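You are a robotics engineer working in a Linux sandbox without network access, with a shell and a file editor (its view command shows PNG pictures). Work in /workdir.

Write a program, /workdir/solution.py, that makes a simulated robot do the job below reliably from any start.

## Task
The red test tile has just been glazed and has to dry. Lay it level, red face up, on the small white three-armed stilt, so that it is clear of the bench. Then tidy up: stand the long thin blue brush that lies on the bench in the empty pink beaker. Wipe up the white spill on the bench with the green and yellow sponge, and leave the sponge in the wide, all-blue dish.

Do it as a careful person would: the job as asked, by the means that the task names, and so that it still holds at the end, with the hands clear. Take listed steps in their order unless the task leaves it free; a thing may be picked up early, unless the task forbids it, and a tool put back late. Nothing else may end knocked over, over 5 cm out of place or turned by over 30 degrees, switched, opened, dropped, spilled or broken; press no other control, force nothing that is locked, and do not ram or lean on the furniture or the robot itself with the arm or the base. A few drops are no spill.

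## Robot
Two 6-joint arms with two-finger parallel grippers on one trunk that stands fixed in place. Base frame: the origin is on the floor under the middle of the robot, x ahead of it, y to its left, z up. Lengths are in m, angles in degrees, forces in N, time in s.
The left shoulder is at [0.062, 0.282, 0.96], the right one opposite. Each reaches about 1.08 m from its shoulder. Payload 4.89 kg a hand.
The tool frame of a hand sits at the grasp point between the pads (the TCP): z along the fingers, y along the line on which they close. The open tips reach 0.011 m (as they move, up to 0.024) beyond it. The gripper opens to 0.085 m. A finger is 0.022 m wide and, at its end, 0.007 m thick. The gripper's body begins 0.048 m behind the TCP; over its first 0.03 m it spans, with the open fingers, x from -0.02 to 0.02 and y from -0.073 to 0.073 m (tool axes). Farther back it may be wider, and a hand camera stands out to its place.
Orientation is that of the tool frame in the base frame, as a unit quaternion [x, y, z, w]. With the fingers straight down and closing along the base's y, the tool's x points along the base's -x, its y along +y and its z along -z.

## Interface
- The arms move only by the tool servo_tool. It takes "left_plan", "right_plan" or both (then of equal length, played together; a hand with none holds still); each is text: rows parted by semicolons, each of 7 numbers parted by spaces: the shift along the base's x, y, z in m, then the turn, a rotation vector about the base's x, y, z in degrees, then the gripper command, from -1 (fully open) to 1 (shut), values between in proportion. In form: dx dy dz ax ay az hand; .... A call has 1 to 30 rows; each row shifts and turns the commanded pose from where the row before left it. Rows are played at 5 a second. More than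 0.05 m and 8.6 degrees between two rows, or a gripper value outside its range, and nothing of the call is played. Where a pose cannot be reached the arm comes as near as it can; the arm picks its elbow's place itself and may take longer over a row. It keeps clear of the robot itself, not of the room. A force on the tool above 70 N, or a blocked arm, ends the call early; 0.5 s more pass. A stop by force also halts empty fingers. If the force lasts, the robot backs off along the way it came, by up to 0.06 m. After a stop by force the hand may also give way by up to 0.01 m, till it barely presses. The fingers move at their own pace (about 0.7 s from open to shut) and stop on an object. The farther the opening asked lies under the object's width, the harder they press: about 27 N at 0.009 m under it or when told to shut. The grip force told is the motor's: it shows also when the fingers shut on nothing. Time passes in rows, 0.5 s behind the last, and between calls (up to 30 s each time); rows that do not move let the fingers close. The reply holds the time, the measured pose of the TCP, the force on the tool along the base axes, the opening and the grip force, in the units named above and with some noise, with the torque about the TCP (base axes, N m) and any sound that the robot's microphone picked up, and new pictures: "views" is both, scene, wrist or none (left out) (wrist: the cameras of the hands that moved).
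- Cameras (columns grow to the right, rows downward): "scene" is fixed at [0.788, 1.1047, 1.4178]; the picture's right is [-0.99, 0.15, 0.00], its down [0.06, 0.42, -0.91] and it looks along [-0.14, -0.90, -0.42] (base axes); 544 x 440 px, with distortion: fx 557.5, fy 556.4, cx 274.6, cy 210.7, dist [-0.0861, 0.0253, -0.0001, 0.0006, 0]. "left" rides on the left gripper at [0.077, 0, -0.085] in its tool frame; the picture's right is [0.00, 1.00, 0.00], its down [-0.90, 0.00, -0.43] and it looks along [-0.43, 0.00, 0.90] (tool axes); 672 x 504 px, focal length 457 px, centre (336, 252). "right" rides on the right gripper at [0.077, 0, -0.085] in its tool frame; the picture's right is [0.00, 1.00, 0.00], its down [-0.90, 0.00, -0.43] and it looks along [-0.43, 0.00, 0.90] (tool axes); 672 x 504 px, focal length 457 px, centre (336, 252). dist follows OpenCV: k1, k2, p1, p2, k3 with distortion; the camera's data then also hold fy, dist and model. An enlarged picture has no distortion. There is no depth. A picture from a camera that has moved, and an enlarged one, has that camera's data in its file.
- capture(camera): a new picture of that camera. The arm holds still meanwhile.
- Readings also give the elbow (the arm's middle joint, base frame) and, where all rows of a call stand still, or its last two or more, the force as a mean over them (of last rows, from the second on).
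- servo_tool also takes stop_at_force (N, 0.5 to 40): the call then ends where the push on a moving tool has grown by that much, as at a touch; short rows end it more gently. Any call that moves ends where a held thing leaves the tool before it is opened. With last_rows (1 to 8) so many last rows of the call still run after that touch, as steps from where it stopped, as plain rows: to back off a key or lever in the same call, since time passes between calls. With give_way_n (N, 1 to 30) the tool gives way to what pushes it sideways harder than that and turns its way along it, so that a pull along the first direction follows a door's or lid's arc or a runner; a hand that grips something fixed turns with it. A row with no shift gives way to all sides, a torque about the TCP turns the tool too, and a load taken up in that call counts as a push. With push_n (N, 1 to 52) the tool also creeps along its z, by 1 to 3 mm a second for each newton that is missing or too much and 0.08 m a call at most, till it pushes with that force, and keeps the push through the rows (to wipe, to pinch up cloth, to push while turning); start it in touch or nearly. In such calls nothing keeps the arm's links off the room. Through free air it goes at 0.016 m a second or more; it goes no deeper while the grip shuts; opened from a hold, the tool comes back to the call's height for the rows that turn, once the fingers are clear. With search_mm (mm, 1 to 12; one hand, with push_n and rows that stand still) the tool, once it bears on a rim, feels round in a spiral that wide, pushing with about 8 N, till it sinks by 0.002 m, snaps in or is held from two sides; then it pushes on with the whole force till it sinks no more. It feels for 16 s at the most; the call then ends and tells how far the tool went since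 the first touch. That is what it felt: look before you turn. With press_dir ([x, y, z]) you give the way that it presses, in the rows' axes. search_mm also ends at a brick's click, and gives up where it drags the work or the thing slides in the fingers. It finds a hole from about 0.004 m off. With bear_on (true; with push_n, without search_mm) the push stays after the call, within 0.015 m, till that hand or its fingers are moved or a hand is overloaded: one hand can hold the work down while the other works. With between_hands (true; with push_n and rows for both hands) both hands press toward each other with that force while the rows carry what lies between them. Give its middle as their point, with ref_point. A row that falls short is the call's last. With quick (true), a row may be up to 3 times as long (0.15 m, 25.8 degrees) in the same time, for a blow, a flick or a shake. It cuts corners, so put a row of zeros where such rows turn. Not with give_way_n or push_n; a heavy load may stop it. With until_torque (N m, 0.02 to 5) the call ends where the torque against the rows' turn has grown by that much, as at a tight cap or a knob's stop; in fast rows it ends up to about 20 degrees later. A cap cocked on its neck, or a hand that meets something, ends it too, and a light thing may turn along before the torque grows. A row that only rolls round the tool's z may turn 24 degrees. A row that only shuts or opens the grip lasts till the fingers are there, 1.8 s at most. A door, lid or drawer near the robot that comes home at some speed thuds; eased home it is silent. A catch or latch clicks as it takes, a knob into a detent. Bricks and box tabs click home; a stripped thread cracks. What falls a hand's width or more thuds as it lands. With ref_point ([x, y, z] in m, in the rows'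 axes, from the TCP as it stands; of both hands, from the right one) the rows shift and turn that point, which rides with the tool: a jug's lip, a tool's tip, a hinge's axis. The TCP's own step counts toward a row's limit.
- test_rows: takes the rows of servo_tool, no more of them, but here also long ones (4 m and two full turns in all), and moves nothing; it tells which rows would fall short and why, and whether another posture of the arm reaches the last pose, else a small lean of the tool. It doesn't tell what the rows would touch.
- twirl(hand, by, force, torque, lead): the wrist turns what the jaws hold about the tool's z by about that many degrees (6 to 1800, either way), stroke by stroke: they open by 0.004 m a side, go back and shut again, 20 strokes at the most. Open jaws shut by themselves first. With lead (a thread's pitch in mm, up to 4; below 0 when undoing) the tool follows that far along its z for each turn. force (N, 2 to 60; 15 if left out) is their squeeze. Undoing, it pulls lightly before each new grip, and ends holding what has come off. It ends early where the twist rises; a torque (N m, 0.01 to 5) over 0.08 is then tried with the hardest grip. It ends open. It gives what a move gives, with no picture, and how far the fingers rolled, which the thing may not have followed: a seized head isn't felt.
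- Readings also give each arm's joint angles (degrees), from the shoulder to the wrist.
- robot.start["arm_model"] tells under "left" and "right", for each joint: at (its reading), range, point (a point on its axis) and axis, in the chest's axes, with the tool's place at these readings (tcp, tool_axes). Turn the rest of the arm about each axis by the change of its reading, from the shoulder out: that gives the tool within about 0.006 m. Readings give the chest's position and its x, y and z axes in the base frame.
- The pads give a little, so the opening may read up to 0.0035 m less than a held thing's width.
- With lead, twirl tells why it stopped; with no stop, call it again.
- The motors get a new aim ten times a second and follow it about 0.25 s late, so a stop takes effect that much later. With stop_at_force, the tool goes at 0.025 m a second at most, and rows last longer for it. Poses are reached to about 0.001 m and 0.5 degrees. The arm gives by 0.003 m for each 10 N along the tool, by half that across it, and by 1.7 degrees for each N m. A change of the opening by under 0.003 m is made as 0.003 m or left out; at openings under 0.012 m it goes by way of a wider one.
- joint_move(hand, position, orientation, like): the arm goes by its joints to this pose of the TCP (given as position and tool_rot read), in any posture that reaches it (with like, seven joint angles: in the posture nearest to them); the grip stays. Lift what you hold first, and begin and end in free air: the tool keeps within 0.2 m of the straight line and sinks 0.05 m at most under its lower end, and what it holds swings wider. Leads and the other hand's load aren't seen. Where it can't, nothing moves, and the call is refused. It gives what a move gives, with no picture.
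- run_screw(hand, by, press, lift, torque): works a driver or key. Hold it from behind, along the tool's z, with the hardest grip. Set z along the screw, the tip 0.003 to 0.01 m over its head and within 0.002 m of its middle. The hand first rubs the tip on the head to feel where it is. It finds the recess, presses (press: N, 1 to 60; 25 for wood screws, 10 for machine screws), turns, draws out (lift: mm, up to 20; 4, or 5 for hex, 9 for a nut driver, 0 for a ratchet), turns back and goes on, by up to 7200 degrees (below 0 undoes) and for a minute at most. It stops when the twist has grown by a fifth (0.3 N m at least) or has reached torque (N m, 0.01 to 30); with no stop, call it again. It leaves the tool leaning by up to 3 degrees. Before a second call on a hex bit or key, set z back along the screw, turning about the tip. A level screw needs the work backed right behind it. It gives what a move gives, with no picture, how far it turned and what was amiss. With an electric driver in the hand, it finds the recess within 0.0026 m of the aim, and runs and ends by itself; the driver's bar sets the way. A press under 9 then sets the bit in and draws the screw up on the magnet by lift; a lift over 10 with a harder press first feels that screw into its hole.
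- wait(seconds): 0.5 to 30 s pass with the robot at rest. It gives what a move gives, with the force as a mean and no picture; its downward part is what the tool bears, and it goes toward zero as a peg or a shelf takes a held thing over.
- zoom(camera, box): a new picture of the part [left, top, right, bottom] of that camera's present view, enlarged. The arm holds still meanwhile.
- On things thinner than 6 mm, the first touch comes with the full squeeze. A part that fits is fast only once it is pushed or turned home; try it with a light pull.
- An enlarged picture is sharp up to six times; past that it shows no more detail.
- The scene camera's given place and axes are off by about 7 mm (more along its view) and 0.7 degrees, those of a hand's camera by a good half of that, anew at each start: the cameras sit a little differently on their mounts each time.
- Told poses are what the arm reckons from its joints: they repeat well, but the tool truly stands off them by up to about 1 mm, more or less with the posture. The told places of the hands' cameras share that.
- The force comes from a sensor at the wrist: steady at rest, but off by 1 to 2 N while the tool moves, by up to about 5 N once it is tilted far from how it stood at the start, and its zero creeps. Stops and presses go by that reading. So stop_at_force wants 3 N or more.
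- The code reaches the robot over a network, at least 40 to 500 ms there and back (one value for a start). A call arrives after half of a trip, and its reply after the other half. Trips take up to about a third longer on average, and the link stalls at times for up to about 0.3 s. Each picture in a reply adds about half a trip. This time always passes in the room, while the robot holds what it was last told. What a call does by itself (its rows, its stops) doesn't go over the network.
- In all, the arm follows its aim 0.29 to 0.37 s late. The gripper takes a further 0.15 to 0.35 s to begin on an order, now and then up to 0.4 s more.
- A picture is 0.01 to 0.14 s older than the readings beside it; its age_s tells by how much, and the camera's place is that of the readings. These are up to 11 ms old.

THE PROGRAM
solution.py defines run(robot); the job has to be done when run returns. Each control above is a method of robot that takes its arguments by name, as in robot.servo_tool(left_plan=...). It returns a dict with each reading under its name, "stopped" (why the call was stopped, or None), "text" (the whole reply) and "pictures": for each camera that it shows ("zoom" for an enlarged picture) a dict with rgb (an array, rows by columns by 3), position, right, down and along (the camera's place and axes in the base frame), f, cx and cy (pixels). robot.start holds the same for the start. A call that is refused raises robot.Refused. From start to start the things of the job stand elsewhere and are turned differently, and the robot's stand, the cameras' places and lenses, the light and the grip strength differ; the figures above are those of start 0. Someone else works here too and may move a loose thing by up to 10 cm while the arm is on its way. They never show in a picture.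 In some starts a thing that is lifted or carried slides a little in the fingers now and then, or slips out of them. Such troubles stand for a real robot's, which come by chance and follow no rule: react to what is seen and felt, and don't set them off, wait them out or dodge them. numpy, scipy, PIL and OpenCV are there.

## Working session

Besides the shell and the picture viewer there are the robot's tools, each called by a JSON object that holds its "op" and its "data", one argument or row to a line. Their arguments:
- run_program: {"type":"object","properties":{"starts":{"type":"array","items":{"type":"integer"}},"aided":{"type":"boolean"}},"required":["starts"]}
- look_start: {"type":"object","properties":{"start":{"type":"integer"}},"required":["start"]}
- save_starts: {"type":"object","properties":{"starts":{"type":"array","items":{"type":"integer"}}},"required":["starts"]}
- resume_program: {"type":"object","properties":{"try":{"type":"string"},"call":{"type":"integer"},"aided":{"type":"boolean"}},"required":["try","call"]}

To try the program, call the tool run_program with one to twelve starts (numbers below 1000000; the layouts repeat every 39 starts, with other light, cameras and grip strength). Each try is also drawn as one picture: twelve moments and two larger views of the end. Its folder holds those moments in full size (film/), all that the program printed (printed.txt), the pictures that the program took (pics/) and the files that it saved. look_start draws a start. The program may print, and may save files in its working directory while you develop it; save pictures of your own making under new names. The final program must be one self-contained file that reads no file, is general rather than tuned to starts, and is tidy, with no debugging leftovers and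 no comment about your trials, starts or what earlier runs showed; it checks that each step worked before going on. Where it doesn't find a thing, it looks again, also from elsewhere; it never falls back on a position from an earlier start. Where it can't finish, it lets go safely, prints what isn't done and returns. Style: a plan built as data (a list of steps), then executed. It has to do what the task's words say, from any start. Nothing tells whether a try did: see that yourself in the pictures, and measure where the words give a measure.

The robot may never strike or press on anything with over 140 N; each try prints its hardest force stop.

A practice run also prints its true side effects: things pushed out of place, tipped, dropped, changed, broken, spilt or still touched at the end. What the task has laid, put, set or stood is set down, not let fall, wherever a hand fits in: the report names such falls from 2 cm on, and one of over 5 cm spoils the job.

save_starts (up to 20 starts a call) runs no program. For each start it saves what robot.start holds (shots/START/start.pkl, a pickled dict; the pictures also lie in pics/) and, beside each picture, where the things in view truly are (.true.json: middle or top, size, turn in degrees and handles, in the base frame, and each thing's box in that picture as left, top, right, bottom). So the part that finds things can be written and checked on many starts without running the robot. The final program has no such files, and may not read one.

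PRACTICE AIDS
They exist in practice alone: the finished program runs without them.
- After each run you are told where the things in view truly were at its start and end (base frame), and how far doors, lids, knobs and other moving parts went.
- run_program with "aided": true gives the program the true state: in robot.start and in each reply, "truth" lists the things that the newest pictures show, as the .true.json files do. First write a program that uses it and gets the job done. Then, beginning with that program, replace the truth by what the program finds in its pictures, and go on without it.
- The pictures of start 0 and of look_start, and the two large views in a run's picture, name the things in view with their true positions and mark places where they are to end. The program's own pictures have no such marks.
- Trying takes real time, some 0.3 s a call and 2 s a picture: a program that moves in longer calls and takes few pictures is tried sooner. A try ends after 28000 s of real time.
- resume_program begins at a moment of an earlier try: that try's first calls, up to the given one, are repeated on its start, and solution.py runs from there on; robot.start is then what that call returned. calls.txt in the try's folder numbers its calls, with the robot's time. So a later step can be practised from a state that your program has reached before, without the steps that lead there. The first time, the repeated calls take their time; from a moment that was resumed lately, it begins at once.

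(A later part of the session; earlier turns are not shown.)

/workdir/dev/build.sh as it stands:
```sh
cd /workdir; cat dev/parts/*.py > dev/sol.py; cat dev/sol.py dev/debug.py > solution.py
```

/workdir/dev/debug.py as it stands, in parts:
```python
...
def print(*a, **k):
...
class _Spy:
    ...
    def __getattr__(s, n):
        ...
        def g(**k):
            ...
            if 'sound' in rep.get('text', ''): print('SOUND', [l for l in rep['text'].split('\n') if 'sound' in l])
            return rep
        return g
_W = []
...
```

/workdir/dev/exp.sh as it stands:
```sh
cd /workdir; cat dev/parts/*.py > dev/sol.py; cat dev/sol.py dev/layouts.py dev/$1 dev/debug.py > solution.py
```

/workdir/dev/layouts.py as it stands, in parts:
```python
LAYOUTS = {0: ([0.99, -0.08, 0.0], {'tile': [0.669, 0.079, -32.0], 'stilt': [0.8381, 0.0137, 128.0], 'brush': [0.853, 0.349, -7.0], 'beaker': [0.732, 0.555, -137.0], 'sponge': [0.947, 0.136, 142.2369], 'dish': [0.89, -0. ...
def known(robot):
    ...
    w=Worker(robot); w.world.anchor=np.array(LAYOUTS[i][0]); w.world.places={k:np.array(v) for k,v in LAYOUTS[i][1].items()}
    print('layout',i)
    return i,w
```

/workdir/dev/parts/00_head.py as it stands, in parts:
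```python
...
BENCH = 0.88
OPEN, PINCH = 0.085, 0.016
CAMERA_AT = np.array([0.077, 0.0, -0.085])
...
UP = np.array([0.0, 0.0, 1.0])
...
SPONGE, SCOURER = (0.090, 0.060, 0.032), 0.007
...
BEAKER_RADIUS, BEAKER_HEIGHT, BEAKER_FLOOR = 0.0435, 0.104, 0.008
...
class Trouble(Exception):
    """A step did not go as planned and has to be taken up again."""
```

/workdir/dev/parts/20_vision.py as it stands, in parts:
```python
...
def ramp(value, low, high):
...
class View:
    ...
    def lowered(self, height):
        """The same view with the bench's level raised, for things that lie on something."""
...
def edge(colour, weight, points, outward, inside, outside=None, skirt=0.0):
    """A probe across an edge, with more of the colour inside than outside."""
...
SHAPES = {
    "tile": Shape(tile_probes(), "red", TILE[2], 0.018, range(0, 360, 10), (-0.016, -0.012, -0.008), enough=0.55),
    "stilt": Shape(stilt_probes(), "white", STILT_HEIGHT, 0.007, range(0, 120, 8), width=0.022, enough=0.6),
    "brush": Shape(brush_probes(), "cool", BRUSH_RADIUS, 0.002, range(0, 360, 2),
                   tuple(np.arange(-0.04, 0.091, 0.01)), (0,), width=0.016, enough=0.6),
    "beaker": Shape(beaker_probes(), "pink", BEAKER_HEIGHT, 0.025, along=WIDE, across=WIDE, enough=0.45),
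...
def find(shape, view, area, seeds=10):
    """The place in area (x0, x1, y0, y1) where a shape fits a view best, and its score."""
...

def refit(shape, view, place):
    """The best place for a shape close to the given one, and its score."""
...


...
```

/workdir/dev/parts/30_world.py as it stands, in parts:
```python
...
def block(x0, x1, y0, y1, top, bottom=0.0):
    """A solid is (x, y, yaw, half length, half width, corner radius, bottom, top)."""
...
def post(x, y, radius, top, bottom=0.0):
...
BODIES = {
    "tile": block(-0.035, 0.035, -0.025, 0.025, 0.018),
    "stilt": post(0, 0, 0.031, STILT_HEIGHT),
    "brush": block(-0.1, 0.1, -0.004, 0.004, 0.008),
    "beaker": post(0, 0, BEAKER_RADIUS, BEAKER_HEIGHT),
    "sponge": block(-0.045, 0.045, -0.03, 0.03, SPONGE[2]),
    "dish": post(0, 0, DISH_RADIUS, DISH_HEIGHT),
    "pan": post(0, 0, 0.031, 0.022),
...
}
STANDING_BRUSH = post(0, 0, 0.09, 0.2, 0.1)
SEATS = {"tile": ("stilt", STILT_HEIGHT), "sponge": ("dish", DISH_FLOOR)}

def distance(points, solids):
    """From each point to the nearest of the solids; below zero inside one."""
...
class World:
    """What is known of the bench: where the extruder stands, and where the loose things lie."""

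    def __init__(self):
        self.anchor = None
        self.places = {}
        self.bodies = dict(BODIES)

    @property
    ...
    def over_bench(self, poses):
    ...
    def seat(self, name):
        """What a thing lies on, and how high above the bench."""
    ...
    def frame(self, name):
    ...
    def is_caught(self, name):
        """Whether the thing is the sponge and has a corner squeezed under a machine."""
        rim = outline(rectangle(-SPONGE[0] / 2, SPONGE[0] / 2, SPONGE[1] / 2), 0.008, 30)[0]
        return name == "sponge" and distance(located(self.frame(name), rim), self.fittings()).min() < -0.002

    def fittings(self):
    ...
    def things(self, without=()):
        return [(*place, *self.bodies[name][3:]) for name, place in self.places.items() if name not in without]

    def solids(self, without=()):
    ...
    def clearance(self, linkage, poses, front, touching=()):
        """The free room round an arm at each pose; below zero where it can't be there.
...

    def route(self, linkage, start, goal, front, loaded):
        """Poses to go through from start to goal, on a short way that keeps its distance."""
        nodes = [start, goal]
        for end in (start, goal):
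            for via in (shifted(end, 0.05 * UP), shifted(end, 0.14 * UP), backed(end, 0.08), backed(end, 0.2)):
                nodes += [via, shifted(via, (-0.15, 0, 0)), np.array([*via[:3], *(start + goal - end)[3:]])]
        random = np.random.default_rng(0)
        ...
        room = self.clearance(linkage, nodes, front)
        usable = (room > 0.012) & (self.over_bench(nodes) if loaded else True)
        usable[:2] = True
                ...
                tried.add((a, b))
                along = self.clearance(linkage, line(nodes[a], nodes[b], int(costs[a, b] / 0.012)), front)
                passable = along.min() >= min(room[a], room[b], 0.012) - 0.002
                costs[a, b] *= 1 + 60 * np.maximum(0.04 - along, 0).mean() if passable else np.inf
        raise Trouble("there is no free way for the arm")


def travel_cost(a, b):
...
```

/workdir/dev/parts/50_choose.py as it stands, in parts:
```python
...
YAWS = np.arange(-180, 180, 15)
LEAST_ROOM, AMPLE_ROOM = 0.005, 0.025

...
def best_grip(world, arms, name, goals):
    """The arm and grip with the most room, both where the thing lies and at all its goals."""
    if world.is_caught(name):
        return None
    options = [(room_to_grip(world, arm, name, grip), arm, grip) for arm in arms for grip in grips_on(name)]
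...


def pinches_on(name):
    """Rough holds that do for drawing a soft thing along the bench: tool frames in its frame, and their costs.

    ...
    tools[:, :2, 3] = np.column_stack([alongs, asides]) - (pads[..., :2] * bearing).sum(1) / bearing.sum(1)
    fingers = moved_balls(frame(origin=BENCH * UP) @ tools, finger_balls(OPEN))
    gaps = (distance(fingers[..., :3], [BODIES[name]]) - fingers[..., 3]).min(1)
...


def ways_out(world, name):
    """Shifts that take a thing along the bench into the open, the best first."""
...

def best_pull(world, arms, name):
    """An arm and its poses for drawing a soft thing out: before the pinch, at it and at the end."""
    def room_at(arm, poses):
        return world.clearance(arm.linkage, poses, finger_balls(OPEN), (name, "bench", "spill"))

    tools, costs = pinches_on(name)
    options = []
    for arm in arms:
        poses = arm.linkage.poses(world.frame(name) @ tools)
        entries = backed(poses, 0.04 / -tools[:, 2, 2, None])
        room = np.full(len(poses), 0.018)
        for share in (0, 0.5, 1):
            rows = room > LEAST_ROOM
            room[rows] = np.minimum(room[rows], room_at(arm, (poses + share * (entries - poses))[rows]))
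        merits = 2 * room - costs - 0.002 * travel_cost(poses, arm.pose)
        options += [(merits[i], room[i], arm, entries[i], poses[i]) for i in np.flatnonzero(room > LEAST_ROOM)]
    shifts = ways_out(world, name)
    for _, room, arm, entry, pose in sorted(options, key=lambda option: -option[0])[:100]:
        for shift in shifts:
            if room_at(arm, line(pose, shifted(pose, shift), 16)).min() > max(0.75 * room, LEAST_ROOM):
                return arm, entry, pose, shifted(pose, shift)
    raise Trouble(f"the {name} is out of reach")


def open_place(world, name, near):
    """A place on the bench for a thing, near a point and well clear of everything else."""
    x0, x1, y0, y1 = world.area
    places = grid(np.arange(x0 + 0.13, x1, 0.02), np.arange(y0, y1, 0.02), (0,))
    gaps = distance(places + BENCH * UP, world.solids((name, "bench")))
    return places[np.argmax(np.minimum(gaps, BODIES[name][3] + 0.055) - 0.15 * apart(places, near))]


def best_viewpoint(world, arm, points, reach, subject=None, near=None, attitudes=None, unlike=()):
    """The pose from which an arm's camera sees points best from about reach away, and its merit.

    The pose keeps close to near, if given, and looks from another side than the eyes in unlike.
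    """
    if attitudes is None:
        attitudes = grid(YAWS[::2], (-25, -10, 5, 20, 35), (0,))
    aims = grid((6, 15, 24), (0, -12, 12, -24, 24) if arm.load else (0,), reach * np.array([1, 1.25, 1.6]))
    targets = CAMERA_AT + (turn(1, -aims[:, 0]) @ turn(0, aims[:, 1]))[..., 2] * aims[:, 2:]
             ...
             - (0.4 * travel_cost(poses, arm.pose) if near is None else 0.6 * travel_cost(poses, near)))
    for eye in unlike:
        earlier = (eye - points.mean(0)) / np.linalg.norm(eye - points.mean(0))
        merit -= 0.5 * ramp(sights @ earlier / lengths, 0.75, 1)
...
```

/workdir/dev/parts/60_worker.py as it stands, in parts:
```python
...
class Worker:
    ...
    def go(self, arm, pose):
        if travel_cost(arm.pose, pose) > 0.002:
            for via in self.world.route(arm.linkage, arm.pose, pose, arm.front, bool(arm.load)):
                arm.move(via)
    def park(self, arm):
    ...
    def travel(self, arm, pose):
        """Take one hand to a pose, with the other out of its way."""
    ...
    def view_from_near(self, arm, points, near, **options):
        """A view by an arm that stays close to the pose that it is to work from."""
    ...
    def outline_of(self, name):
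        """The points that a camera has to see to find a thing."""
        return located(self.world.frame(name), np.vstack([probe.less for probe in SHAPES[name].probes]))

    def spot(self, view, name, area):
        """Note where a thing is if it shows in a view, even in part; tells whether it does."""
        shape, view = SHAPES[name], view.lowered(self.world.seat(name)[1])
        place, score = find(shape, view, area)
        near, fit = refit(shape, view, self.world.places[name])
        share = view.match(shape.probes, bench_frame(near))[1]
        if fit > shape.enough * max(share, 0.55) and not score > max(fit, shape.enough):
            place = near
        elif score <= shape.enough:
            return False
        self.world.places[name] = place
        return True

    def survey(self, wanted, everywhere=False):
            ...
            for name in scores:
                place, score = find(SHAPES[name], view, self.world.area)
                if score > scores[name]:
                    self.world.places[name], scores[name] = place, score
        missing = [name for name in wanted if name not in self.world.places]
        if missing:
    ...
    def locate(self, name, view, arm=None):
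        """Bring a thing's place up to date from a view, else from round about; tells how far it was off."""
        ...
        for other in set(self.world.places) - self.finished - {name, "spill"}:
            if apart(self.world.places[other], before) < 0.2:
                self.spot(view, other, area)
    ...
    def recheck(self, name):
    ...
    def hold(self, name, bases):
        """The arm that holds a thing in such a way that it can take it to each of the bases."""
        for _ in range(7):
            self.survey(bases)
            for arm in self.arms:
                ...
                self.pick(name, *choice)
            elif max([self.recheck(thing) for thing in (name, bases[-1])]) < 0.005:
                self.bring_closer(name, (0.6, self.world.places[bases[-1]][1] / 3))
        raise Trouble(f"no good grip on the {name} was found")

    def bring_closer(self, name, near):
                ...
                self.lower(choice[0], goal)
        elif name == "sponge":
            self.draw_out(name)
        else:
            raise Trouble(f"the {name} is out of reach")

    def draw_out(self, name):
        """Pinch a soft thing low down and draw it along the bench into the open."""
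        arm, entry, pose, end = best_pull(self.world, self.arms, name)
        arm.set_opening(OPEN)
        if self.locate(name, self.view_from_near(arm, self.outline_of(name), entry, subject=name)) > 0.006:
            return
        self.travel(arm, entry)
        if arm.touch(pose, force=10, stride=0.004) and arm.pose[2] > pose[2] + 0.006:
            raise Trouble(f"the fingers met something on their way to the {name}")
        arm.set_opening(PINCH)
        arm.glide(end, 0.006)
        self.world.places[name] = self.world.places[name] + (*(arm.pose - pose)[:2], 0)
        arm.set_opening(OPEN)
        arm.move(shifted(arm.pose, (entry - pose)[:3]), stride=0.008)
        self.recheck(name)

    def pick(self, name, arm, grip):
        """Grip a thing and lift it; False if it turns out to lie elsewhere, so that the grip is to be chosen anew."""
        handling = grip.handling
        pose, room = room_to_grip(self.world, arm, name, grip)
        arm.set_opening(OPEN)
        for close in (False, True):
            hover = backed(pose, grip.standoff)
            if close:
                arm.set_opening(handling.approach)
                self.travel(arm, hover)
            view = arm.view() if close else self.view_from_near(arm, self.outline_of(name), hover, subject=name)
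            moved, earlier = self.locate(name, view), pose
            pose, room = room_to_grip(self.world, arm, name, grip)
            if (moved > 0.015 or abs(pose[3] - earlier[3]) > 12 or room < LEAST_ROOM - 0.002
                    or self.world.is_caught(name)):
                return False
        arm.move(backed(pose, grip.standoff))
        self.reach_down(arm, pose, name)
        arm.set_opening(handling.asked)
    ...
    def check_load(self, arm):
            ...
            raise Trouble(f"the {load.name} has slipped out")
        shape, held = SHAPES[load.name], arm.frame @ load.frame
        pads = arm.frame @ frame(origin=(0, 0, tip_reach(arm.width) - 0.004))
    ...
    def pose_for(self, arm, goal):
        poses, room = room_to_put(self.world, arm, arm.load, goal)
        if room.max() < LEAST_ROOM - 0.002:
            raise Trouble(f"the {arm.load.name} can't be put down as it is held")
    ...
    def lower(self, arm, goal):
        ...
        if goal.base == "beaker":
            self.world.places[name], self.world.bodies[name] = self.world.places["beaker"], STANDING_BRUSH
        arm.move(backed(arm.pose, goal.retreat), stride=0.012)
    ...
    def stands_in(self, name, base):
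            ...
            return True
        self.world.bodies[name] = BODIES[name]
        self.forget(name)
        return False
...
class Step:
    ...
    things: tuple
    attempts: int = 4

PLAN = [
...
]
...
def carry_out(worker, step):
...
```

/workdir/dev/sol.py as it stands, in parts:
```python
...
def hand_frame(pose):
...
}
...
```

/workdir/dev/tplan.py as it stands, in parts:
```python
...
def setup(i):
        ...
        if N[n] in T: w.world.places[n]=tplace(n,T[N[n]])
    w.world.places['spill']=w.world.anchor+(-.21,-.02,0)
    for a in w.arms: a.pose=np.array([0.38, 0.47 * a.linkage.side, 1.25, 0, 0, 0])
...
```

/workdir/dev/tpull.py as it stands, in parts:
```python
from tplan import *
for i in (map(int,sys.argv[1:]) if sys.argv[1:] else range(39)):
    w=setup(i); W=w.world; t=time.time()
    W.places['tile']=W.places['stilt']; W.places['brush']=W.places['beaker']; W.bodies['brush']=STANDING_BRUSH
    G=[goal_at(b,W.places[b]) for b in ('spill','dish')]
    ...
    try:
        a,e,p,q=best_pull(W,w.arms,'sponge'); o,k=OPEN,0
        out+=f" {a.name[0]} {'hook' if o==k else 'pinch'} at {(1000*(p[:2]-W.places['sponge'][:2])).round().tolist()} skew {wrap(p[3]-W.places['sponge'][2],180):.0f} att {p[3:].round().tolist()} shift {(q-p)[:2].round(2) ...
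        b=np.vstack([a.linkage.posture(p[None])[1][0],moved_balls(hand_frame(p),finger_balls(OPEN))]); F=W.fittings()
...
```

```bash
cd /workdir/dev; cat > ed.py <<'E'
def edit(p,*pairs):
    p='/workdir/dev/parts/'+p; s=open(p).read()
    for a,b in pairs:
        assert s.count(a)==1,(p,a,s.count(a))
        s=s.replace(a,b)
    open(p,'w').write(s)
def between(p,a,b,new):
    p='/workdir/dev/parts/'+p; s=open(p).read()
    i=s.index(a); j=s.index(b,i+1) if b else len(s)
    open(p,'w').write(s[:i]+new+s[j:])
E
python - <<'E'
from ed import *
edit('00_head.py',("OPEN, PINCH = 0.085, 0.016","OPEN = 0.085"))
edit('20_vision.py',('''def refit(shape''','''def recognise(name, view, area):
    """Of the ways that a thing may lie, the one that fits a view best, with its place and score."""
    return max(((look, *find(shape, view, area)) for look, shape in SHAPES.items() if look.split()[0] == name),
               key=lambda sighting: sighting[2])


def refit(shape'''))
edit('30_world.py',
('''    "beaker": post(0, 0, BEAKER_RADIUS, BEAKER_HEIGHT),
''','''    "brush standing": post(0, 0, 0.09, 0.2, 0.1),
    "beaker": post(0, 0, BEAKER_RADIUS, BEAKER_HEIGHT),
'''),
('''    "dish": post(''','''    "sponge upturned": block(-0.045, 0.045, -0.03, 0.03, SPONGE[2]),
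    "sponge on edge": block(-0.045, 0.045, -0.016, 0.016, SPONGE[1]),
    "dish": post('''),
("STANDING_BRUSH = post(0, 0, 0.09, 0.2, 0.1)\n",""),
('''where the loose things lie."""''','''where and how the loose things lie."""'''),
('''        self.places = {}
        self.bodies = dict(BODIES)
''','''        self.places, self.looks = {}, {}

    def note(self, name, look, place):
        self.places[name], self.looks[name] = place, look

    def shape(self, name):
        return SHAPES[self.looks[name]]

    def body(self, name):
        return BODIES[self.looks[name]]
'''),
("*self.bodies[name][3:]","*self.body(name)[3:]"),
('''        return name == "sponge" and distance(located(self.frame(name), rim), self.fittings()).min() < -0.002
''','''        return self.looks[name] == "sponge" and distance(located(self.frame(name), rim), self.fittings()).min() < -0.002
'''),
('''    def route(self, linkage, start, goal, front, loaded):
        """Poses to go through from start to goal, on a short way that keeps its distance."""
''','''    def exposure(self, poses, load):
        """How bad it would be for a load to fall from each pose: its height, and more over other things."""
        if load is None:
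            return np.zeros(poses.shape[:-1])
        middles = (hand_frame(poses) @ load.frame)[..., :3, 3]
        gaps = distance(middles * (1, 1, 0) + BENCH * UP, self.solids(("bench", "stilt", "dish")))
        return middles[..., 2] - BENCH + 0.1 * ramp(gaps, 0.07, 0.02)

    def route(self, linkage, start, goal, front, load):
        """Poses to go through from start to goal, on a short way that keeps its distance and a load low."""
'''),
('''            for via in (shifted(end, 0.05 * UP), shifted''','''            for via in (shifted(end, 0.025 * UP), shifted(end, 0.05 * UP), shifted'''),
(''', backed(end, 0.08), backed(end, 0.2)):''',''',
                        backed(end, 0.08), backed(end, 0.2)):'''),
("(self.over_bench(nodes) if loaded else True)","(self.over_bench(nodes) if load else True)"),
('''                along = self.clearance(linkage, line(nodes[a], nodes[b], int(costs[a, b] / 0.012)), front)
''','''                leg = line(nodes[a], nodes[b], int(costs[a, b] / 0.012))
                along = self.clearance(linkage, leg, front)
'''),
('''                costs[a, b] *= 1 + 60 * np.maximum(0.04 - along, 0).mean() if passable else np.inf
''','''                risk = 60 * np.maximum(0.04 - along, 0) + 6 * np.maximum(self.exposure(leg, load) - 0.06, 0)
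                costs[a, b] *= 1 + risk.mean() if passable else np.inf
'''))
edit('50_choose.py',
('''    if world.is_caught(name):
''','''    if world.is_caught(name) or world.looks[name] == "sponge on edge":
'''),
("BODIES[name][3] + 0.055","BODIES[name][3] + 0.055"),
('''    for eye in unlike:
''','''    merit -= 3 * world.exposure(poses, arm.load)
    for eye in unlike:
'''),
("reach * np.array([1, 1.25, 1.6]))","reach * np.array([0.8, 1, 1.25, 1.6][0 if arm.load else 1:]))"),
)
between('50_choose.py','def pinches_on(name):','def ways_out','''def pinches_on(body, opening, roll_cost):
    """Rough holds that do for drawing a soft thing along the bench: tool frames in its frame, and their costs.

    The tips are down at the bench, so that the thing can't roll out under them.
    """
    skews, pitches, rolls, alongs, asides, ends = grid(
        np.arange(-45, 46, 7.5), np.arange(-60, 61, 7.5), np.arange(-18, 19, 6),
        (0, -0.01, 0.01, -0.02, 0.02, -0.03, 0.03), (0, -0.007, 0.007), (0, 180)).T
    tools = hand_frame(np.column_stack([np.zeros((len(skews), 3)), skews + ends, pitches, rolls]))
    tips = np.vstack([tip_corners(width) for width in (opening, 0.06, 0.04, 0.02)])
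    tools[:, 2, 3] = 0.002 - located(tools, tips)[..., 2].min(1)
    pads = located(tools, pad_points(0.03)[::7])
    bearing = pads[..., 2:] < body[-1]
    tools[:, :2, 3] = np.column_stack([alongs, asides]) - (pads[..., :2] * bearing).sum(1) / bearing.sum(1)
    fingers = moved_balls(frame(origin=BENCH * UP) @ tools, finger_balls(opening))
    gaps = (distance(fingers[..., :3], [body]) - fingers[..., 3]).min(1)
    costs = (0.00025 * np.abs(skews) + 0.0001 * np.abs(pitches) + roll_cost * np.abs(rolls)
             + 0.2 * np.abs(asides) + 15 * alongs ** 2 + np.maximum(0.003 - gaps, 0))
    return tools[gaps > -0.002], costs[gaps > -0.002]


''')
between('50_choose.py','def best_pull(','def open_place','''def best_pull(world, arms, name):
    """An arm, its opening and its poses for drawing a soft thing out: before the pinch, at it and at the end."""
    def room_at(arm, opening, poses):
        return world.clearance(arm.linkage, poses, finger_balls(opening), (name, "bench", "spill"))

    options = []
    for opening in (OPEN, 0.07):
        tools, costs = pinches_on(world.body(name), opening, 0.0012 if world.is_caught(name) else 0.0004)
        for arm in arms:
            poses = arm.linkage.poses(world.frame(name) @ tools)
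            entries = backed(poses, (world.body(name)[-1] + 0.008) / -tools[:, 2, 2, None])
            room = np.full(len(poses), 0.015)
            for share in (0, 0.5, 1):
                rows = room > TIGHT_ROOM
                room[rows] = np.minimum(room[rows], room_at(arm, opening, (poses + share * (entries - poses))[rows]))
            merits = 2.5 * room - costs - 0.002 * travel_cost(poses, arm.pose)
            options += [(merits[i], room[i], arm, opening, entries[i], poses[i])
                        for i in np.flatnonzero(room > TIGHT_ROOM)]
    shifts = ways_out(world, name)
    for _, room, arm, opening, entry, pose in sorted(options, key=lambda option: -option[0])[:100]:
        for shift in shifts:
            if room_at(arm, opening, line(pose, shifted(pose, shift), 16)).min() > max(0.75 * room, TIGHT_ROOM):
                return arm, opening, entry, pose, shifted(pose, shift)
    raise Trouble(f"the {name} is out of reach")


def best_nudge(world, arms, name):
    """An arm, and the poses between which its shut fingers push over the sponge that stands on edge."""
    options = []
    for side, yaw, pitch in grid((1, -1), YAWS[::3], (0, -20, 20)):
        landed = moved_balls(world.frame(name) @ frame(origin=(0, -side * 0.055, 0)), LOAD_BALLS[name])
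        gap = (distance(landed[:, :3], world.solids((name, "bench", "spill"))) - landed[:, 3]).min()
        way = hand_frame([(0, side * y, 0.045, yaw, pitch, 0) for y in np.linspace(0.04, -0.035, 5)])
        for arm in arms:
            poses = arm.linkage.poses(world.frame(name) @ way @ frame(origin=(0, 0, -tip_reach(0))))
            room = min(world.clearance(arm.linkage, poses, finger_balls(0), (name,)).min(), gap, AMPLE_ROOM)
            if room > LEAST_ROOM:
                options.append((room + 0.02 * side - 0.004 * travel_cost(poses[0], arm.pose), arm, poses[0], poses[-1]))
    return max(options, key=lambda option: option[0])[1:] if options else None


''')
edit('50_choose.py',("LEAST_ROOM, AMPLE_ROOM = 0.005, 0.025","TIGHT_ROOM, LEAST_ROOM, AMPLE_ROOM = 0.003, 0.005, 0.025"))
edit('60_worker.py',
("arm.front, bool(arm.load))","arm.front, arm.load)"),
("for probe in SHAPES[name].probes]))","for probe in self.world.shape(name).probes]))"),
('''        shape, view = SHAPES[name], view.lowered(self.world.seat(name)[1])
        place, score = find(shape, view, area)
''','''        shape, view = self.world.shape(name), view.lowered(self.world.seat(name)[1])
        look, place, score = recognise(name, view, area)
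'''),
('''            place = near
''','''            look, place = self.world.looks[name], near
'''),
('''            return False
        self.world.places[name] = place
''','''            return False
        self.world.note(name, look, place)
'''),
('''                place, score = find(SHAPES[name], view, self.world.area)
                if score > scores[name]:
                    self.world.places[name], scores[name] = place, score
''','''                look, place, score = recognise(name, view, self.world.area)
                if score > scores[name]:
                    self.world.note(name, look, place)
                    scores[name] = score
'''),
("            if apart(self.world.places[other], before) < 0.2:","            if self.world.looks[other] in SHAPES and apart(self.world.places[other], before) < 0.2:"),
('''        for _ in range(7):
''','''        looked = False
        for _ in range(9):
'''),
('''            elif max([self.recheck(thing) for thing in (name, bases[-1])]) < 0.005:
                self.bring_closer(name, (0.6, self.world.places[bases[-1]][1] / 3))
''','''            elif looked:
                self.bring_closer(name, (0.6, self.world.places[bases[-1]][1] / 3))
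            else:
                self.recheck(bases[-1])
                self.recheck(name)
                looked = True
'''),
('''        elif name == "sponge":
            self.draw_out(name)
''','''        elif name == "sponge":
            nudge = self.world.looks[name] == "sponge on edge" and best_nudge(self.world, self.arms, name)
            if nudge:
                self.push_over(*nudge)
            else:
                self.draw_out(name)
            self.recheck(name)
'''),
('''            if (moved > 0.015 or abs(pose[3] - earlier[3]) > 12 or room < LEAST_ROOM - 0.002
                    or self.world.is_caught(name)):
''','''            if moved > 0.015 or abs(pose[3] - earlier[3]) > 12 or room < TIGHT_ROOM or self.world.is_caught(name):
'''),
("room.max() < LEAST_ROOM - 0.002","room.max() < TIGHT_ROOM"),
("shape, held = SHAPES[load.name]","shape, held = self.world.shape(load.name)"),
('''self.world.places[name], self.world.bodies[name] = self.world.places["beaker"], STANDING_BRUSH''','''self.world.note(name, "brush standing", self.world.places["beaker"])'''),
('''        self.world.bodies[name] = BODIES[name]
''',''),
("attempts: int = 4","attempts: int = 8"),
)
between('60_worker.py','    def draw_out(','    def pick(self','''    def draw_out(self, name):
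        """Pinch the sponge low down and draw it along the bench into the open.

        If it is caught, a firm grip and a short tug free it first; a firm grip would roll it over on a longer way.
        """
        arm, opening, entry, pose, end = best_pull(self.world, self.arms, name)
        arm.set_opening(OPEN)
        if self.locate(name, self.view_from_near(arm, self.outline_of(name), entry, subject=name)) > 0.008:
            return
        arm.set_opening(opening)
        self.travel(arm, entry)
        if arm.touch(pose, force=10, stride=0.004) and arm.pose[2] > pose[2] + 0.006:
            raise Trouble(f"the fingers met something on their way to the {name}")
        stopped = None
        if self.world.is_caught(name):
            arm.set_opening(0.016)
            stopped = arm.glide(pose + (end - pose) * 0.07 / apart(pose, end), 0.005)
        if not stopped:
            arm.set_opening(1.35 * self.world.body(name)[4])
            arm.glide(end, 0.008)
        self.world.places[name] = self.world.places[name] + (*(arm.pose - pose)[:2], 0)
        arm.set_opening(opening)
        arm.move(shifted(arm.pose, (entry - pose)[:3]), stride=0.008)
        arm.set_opening(OPEN)

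    def push_over(self, arm, start, end):
        arm.set_opening(0)
        self.travel(arm, shifted(start, 0.035 * UP))
        if not arm.touch(start, stride=0.004):
            arm.touch(end, force=8, stride=0.004)
        arm.move(shifted(arm.pose, 0.05 * UP), stride=0.012)
        arm.set_opening(OPEN)

''')
E
sed -i "s/    w.world.places\['spill'\]=w.world.anchor+(-.21,-.02,0)/&; w.world.looks={n:n for n in w.world.places}/" tplan.py
sed -i "s/W.bodies\['brush'\]=STANDING_BRUSH/W.looks['brush']='brush standing'/" tplan.py tpull.py
sed -i "s/    print('layout',i)/    w.world.looks={n:n for n in w.world.places}; print('layout',i)/" layouts.py
python - <<'E'
s=open('/workdir/dev/tpull.py').read()
s=s.replace("a,e,p,q=best_pull(W,w.arms,'sponge'); o,k=OPEN,0","a,o,e,p,q=best_pull(W,w.arms,'sponge')").replace("{'hook' if o==k else 'pinch'}","{o}").replace("finger_balls(OPEN)","finger_balls(o)")
s=s.replace("    G=[","    if NOISE: W.anchor=W.anchor+rng.normal(size=3)*(.002,.002,0); W.places['sponge']=W.places['sponge']+rng.normal(size=3)*(.002,.002,1.5)\n    G=[").replace("for i in (map","import os; NOISE=os.environ.get('NOISE'); rng=np.random.default_rng(0)\nfor i in (map")
open('/workdir/dev/tpull.py','w').write(s)
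E
sh build.sh; python tpull.py 0 6 7 10 16 18 19 21 23 25 26 27 28 35 37 38 | cut -c1-4,28-200 & NOISE=1 python tpull.py 27 27 27 27 27 27 28 28 28 28 0 0 0 > /tmp/n.txt; wait; cut -c1-4,28-200 /tmp/n.txt
```

```text
 0 [ ----- l 0.07 at [-9.0, 7.0] skew 7 att [-30.0, 7.0, 0.0] shift [-0.32, 0.0] room 15 slack 11 11:55=15 12:59=32 15:35=45 4.1s
 6 [ ----- l 0.07 at [-13.0, 0.0] skew -8 att [-1.0, 23.0, -6.0] shift [-0.32, 0.0] room 12 slack 11 11:64=12 1:41=14 0:44=18 3.8s
 7 [ ----- l 0.07 at [-15.0, 0.0] skew 0 att [3.0, 38.0, -6.0] shift [-0.24, 0.0] room 12 slack 4 1:48=12 11:55=12 0:44=18 2.2s
10 [---- l 0.085 at [-4.0, 1.0] skew 0 att [-82.0, 7.0, 18.0] shift [-0.29, -0.14] room 15 slack 59 12:55=15 11:63=18 15:59=29 8.5s
16 [] ----- l 0.085 at [3.0, 12.0] skew 0 att [67.0, -15.0, -12.0] shift [-0.28, 0.05] room 17 slack 9 1:48=17 0:36=25 2:48=43 4.5s
18 [---- l 0.085 at [-2.0, 2.0] skew 0 att [-69.0, 15.0, 6.0] shift [-0.32, 0.0] room 23 slack 18 15:31=23 0:36=29 22:30=32 3.4s
19 [----- r 0.07 at [-25.0, 9.0] skew 8 att [-20.0, 45.0, 18.0] shift [-0.24, 0.0] room 14 slack 18 15:70=14 1:43=16 11:63=16 1.5s
21 [ ----- r 0.085 at [-21.0, -6.0] skew -30 att [-11.0, 15.0, 0.0] shift [-0.32, 0.0] room 18 slack 7 1:36=18 0:36=24 11:63=35 4.4s
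23 [ ----- r 0.085 at [-22.0, -1.0] skew -22 att [-17.0, 15.0, 0.0] shift [-0.2, 0.02] room 15 slack 20 1:36=15 0:36=17 11:63=20 4.3s
25 [---- l 0.085 at [-6.0, 3.0] skew 15 att [-65.0, 30.0, 18.0] shift [-0.32, 0.0] room 19 slack 9 15:69=20 11:63=32 0:36=40 1.4s
26 [---- r 0.085 at [-7.0, -2.0] skew 0 att [166.0, -30.0, -18.0] shift [-0.32, 0.0] room 15 slack 4 0:63=16 11:36=19 1:67=20 2.7s
27 [ ----- l 0.07 at [-13.0, -7.0] skew -15 att [33.0, 30.0, -18.0] shift [-0.2, -0.02] room 9 slack 6 11:55=9 1:51=15 12:59=17 1.1s
28 [ ----- l 0.07 at [-32.0, -15.0] skew -15 att [16.0, 38.0, -12.0] shift [-0.28, 0.0] room 8 slack 45 1:51=8 16:12=9 11:55=9 4.0s
35 [ ----- l 0.085 at [-0.0, 0.0] skew 0 att [-10.0, 0.0, 0.0] shift [-0.28, -0.16] room 15 slack 16 11:55=15 15:35=18 16:35=28 4.7s
37 [ ----- r 0.085 at [-29.0, -2.0] skew -45 att [159.0, -45.0, -18.0] shift [-0.2, -0.02] room 13 slack 8 1:67=13 15:41=13 0:63=16 1.6s
38 [----- r 0.085 at [-13.0, -1.0] skew 38 att [-42.0, 23.0, 18.0] shift [-0.32, 0.0] room 15 slack 5 0:36=15 1:34=25 11:63=27 1.9s
27 [ ----- l 0.07 at [-13.0, -7.0] skew -15 att [34.0, 30.0, -18.0] shift [-0.2, -0.02] room 10 slack 4 11:55=10 1:51=14 12:59=18 1.6s
27 [----- l 0.07 at [-13.0, -7.0] skew -15 att [33.0, 30.0, -18.0] shift [-0.32, 0.0] room 12 slack 7 11:55=12 1:51=12 12:59=20 1.2s
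27 [---- l 0.07 at [-13.0, -7.0] skew -15 att [33.0, 30.0, -18.0] shift [-0.2, -0.02] room 9 slack 7 11:55=9 1:51=15 12:59=17 1.1s
27 [----- l 0.07 at [-14.0, -7.0] skew -15 att [-146.0, -30.0, 18.0] shift [-0.32, 0.0] room 11 slack 2 1:62=12 11:44=12 12:48=20 1.2s
27 [ ----- l 0.07 at [-13.0, -7.0] skew -15 att [33.0, 30.0, -18.0] shift [-0.2, -0.02] room 10 slack 6 11:55=10 1:51=14 12:59=18 1.1s
27 [----- l 0.085 at [-25.0, -11.0] skew -8 att [-139.0, -30.0, 18.0] shift [-0.32, 0.0] room 9 slack 5 11:44=9 1:62=9 12:48=22 1.2s
28 [ ----- l 0.085 at [-23.0, -11.0] skew -45 att [-12.0, 45.0, 12.0] shift [-0.28, 0.0] room 8 slack 35 15:12=8 1:40=8 13:59=8 3.7s
28 [ ----- l 0.085 at [-23.0, -12.0] skew -45 att [-11.0, 45.0, 12.0] shift [-0.28, 0.0] room 9 slack 34 15:69=9 11:63=10 1:40=11 4.1s
28 [ ----- l 0.07 at [-24.0, -11.0] skew 0 att [-148.0, -38.0, 18.0] shift [-0.28, 0.0] room 6 slack 41 1:62=8 16:12=8 11:44=10 3.2s
28 [ ----- l 0.07 at [-23.0, -10.0] skew -15 att [-165.0, -45.0, 12.0] shift [-0.28, 0.0] room 6 slack 27 11:44=6 1:62=7 15:12=8 3.2s
 0 [ ----- l 0.07 at [-9.0, 7.0] skew 8 att [-31.0, 7.0, 0.0] shift [-0.32, 0.0] room 15 slack 12 11:55=15 12:59=31 15:35=45 3.7s
 0 [ ----- l 0.085 at [-9.0, 7.0] skew 0 att [-37.0, 7.0, 0.0] shift [-0.32, 0.0] room 16 slack 13 11:55=16 12:55=34 15:60=48 3.8s
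 0 [ ----- l 0.07 at [-9.0, 7.0] skew -0 att [-36.0, 7.0, 0.0] shift [-0.32, 0.0] room 17 slack 12 11:55=17 12:59=32 15:61=49 5.0s
```

```bash
cd /workdir/dev; python - <<'E'
from ed import *
edit('60_worker.py',('''        arm, opening, entry, pose, end = best_pull(self.world, self.arms, name)
        arm.set_opening(OPEN)
        if self.locate(name, self.view_from_near(arm, self.outline_of(name), entry, subject=name)) > 0.008:
            return
''','''        arm, _, entry, _, _ = best_pull(self.world, self.arms, name)
        if self.locate(name, self.view_from_near(arm, self.outline_of(name), entry, subject=name)) > 0.02:
            return
        arm, opening, entry, pose, end = best_pull(self.world, [arm], name)
'''))
s=open('debug.py').read()
s=s.replace("            return rep\n","            if rep.get('clock', 0) > 950: raise RuntimeError('dev time limit')\n            return rep\n")
open('debug.py','w').write(s)
E
cat > exp_c.py <<'E'
def run(robot):
    import os,re
    i=int(re.search(r'start(\d+)',os.getcwd()).group(1))%39
    w=Worker(robot); W=w.world; W.anchor=np.array(LAYOUTS[i][0])
    for k,v in LAYOUTS[i][1].items(): W.note(k,k,np.array(v))
    W.note('tile','tile',W.places['stilt']); W.note('brush','brush standing',W.places['beaker']); w.finished={'tile','stilt','brush','beaker'}
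    W.note('sponge','sponge',np.array({16:(.837,-.06,0),28:(.694,-.061,52)}[i]))
    for step in PLAN[2:]: print(step.aim,carry_out(w,step))
    for a in w.arms: w.park(a)
E
sh exp.sh exp_c.py; head -3 ../runs/015_start211/calls.txt; sed -n '156,160p' ../runs/015_start211/calls.txt | cut -c1-100;  sed -n '229,232p' ../runs/015_start223/calls.txt | cut -c1-100
```

```text
1 2.7 s servo_tool
2 4.2 s servo_tool
3 5.6 s wait
156 321.0 s servo_tool
157 323.3 s servo_tool
158 325.7 s servo_tool
159 327.2 s wait
160 327.6 s capture
229 387.0 s servo_tool
230 388.9 s servo_tool
231 394.0 s servo_tool
232 395.2 s wait
```

{"op": "resume_program", "data": {
  "try": "015_start211",
  "call": 158,
  "aided": true
}}

```text
start 211: the program ran to its end; ended at 444 s after 58 calls; force stops 0; side effects: clay sponge tipped; picture: runs/016_start211/film.png
truly, at the start (base frame, m): glaze test tile middle [0.663, -0.057, 0.884], turned -42.0 degrees; kiln stilt middle [0.868, 0.28, 0.884], turned 51.0 degrees; underglaze brush middle [0.844, 0.138, 0.884], turned -63.0 degrees; bisque beaker middle [0.798, 0.426, 0.932], turned -1.0 degrees; sponge middle [0.895, -0.034, 0.896]; stoneware dish middle [0.846, -0.36, 0.895], turned -151.0 degrees; powdered enamel plaque middle [0.671, 0.23, 0.882], turned -80.0 degrees
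truly, at the end (base frame, m): glaze test tile middle [0.863, 0.275, 0.892], turned -45.0 degrees; underglaze brush middle [0.796, 0.4, 0.972], turned -94.0 degrees; bisque beaker middle [0.798, 0.426, 0.932], turned -1.0 degrees; sponge middle [0.841, -0.363, 0.907]; stoneware dish middle [0.846, -0.36, 0.895], turned -151.0 degrees; clay slug middle [0.63, -0.5, 0.902], turned -90.0 degrees
truly, parts that move: clay extruder ram slides from 0 (shut) to 75 (open) mm: -0 at the start, -0 to -0 on the way, -0 at the end; clay extruder lever turns from 0 (shut) to 70 (open) degrees: -0 at the start, -0 to -0 on the way, -0 at the end; clay bench stamps drawer slides from 0 (shut) to 317 (open) mm: 0 at the start, 0 to 0 on the way, 0 at the end; tile press lever turns from 0 (shut) to 70 (open) degrees: -0 at the start, -0 to -0 on the way, -0 at the end; tile press ram slides from 0 (shut) to 60 (open) mm: -0 at the start, -0 to -0 on the way, -0 at the end; pug mill lid turns from 0 (shut) to 100 (open) degrees: -0 at the start, -0 to -0 on the way, -0 at the end; banding wheel top turns from 0 (shut) to 360 (open) degrees: -0 at the start, -0 to -0 on the way, -0 at the end; clay bench sponges drawer slides from 0 (shut) to 317 (open) mm: 0 at the start, 0 to 0 on the way, 0 at the end
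```

{"op": "resume_program", "data": {
  "try": "015_start223",
  "call": 231,
  "aided": true
}}

```text
start 223: the program ran to its end; ended at 615 s after 106 calls; force stops 0; side effects: none; picture: runs/017_start223/film.png
truly, at the start (base frame, m): glaze test tile middle [0.415, -0.012, 0.884], turned -159.0 degrees; kiln stilt middle [0.344, 0.071, 0.884], turned 77.0 degrees; underglaze brush middle [0.548, 0.124, 0.884], turned 69.0 degrees; bisque beaker middle [0.452, 0.448, 0.932], turned 86.0 degrees; sponge middle [0.852, -0.023, 0.896]; stoneware dish middle [0.62, -0.34, 0.895], turned 5.0 degrees; tile press lever middle [0.743, 0.058, 1.233], turned to -0.0 degrees (shut 0.0, open 70.0); powdered enamel plaque middle [0.45, 0.18, 0.882], turned -80.0 degrees; tile press ram middle [0.765, 0.1, 1.009], slid to -0.0 (shut 0.0, open 0.06); clay extruder lever middle [0.751, -0.222, 1.328], turned to -0.0 degrees (shut 0.0, open 70.0); clay extruder ram middle [0.76, -0.18, 1.156], slid to -0.0 (shut 0.0, open 0.075)
truly, at the end (base frame, m): glaze test tile middle [0.342, 0.063, 0.892], turned 150.0 degrees; kiln stilt middle [0.344, 0.071, 0.884], turned 77.0 degrees; underglaze brush middle [0.452, 0.474, 0.972], turned 89.0 degrees; bisque beaker middle [0.452, 0.448, 0.932], turned 86.0 degrees; sponge middle [0.624, -0.344, 0.908]; stoneware dish middle [0.62, -0.34, 0.895], turned 5.0 degrees; clay slug middle [0.38, -0.55, 0.902], turned -90.0 degrees; underglaze pan middle [0.48, -0.38, 0.89], turned -90.0 degrees; clay scrap middle [0.45, -0.65, 0.907], turned -90.0 degrees; stoneware clay lump middle [0.45, 0.7, 0.934]; terracotta clay lump middle [0.6, 0.68, 0.934]
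truly, parts that move: tile press lever turns from 0 (shut) to 70 (open) degrees: -0 at the start, -0 to -0 on the way, -0 at the end; tile press ram slides from 0 (shut) to 60 (open) mm: -0 at the start, -0 to -0 on the way, -0 at the end; clay extruder lever turns from 0 (shut) to 70 (open) degrees: -0 at the start, -0 to -0 on the way, -0 at the end; clay extruder ram slides from 0 (shut) to 75 (open) mm: -0 at the start, -0 to -0 on the way, -0 at the end; clay bench stamps drawer slides from 0 (shut) to 317 (open) mm: 0 at the start, 0 to 0 on the way, 0 at the end; pug mill lid turns from 0 (shut) to 100 (open) degrees: -0 at the start, -0 to -0 on the way, -0 at the end; clay bench cloths drawer slides from 0 (shut) to 317 (open) mm: 0 at the start, 0 to 0 on the way, 0 at the end; banding wheel top turns from 0 (shut) to 360 (open) degrees: -0 at the start, -0 to -0 on the way, -0 at the end
```

```bash
cd /workdir/dev; sh build.sh
```

```text
(no output)
```

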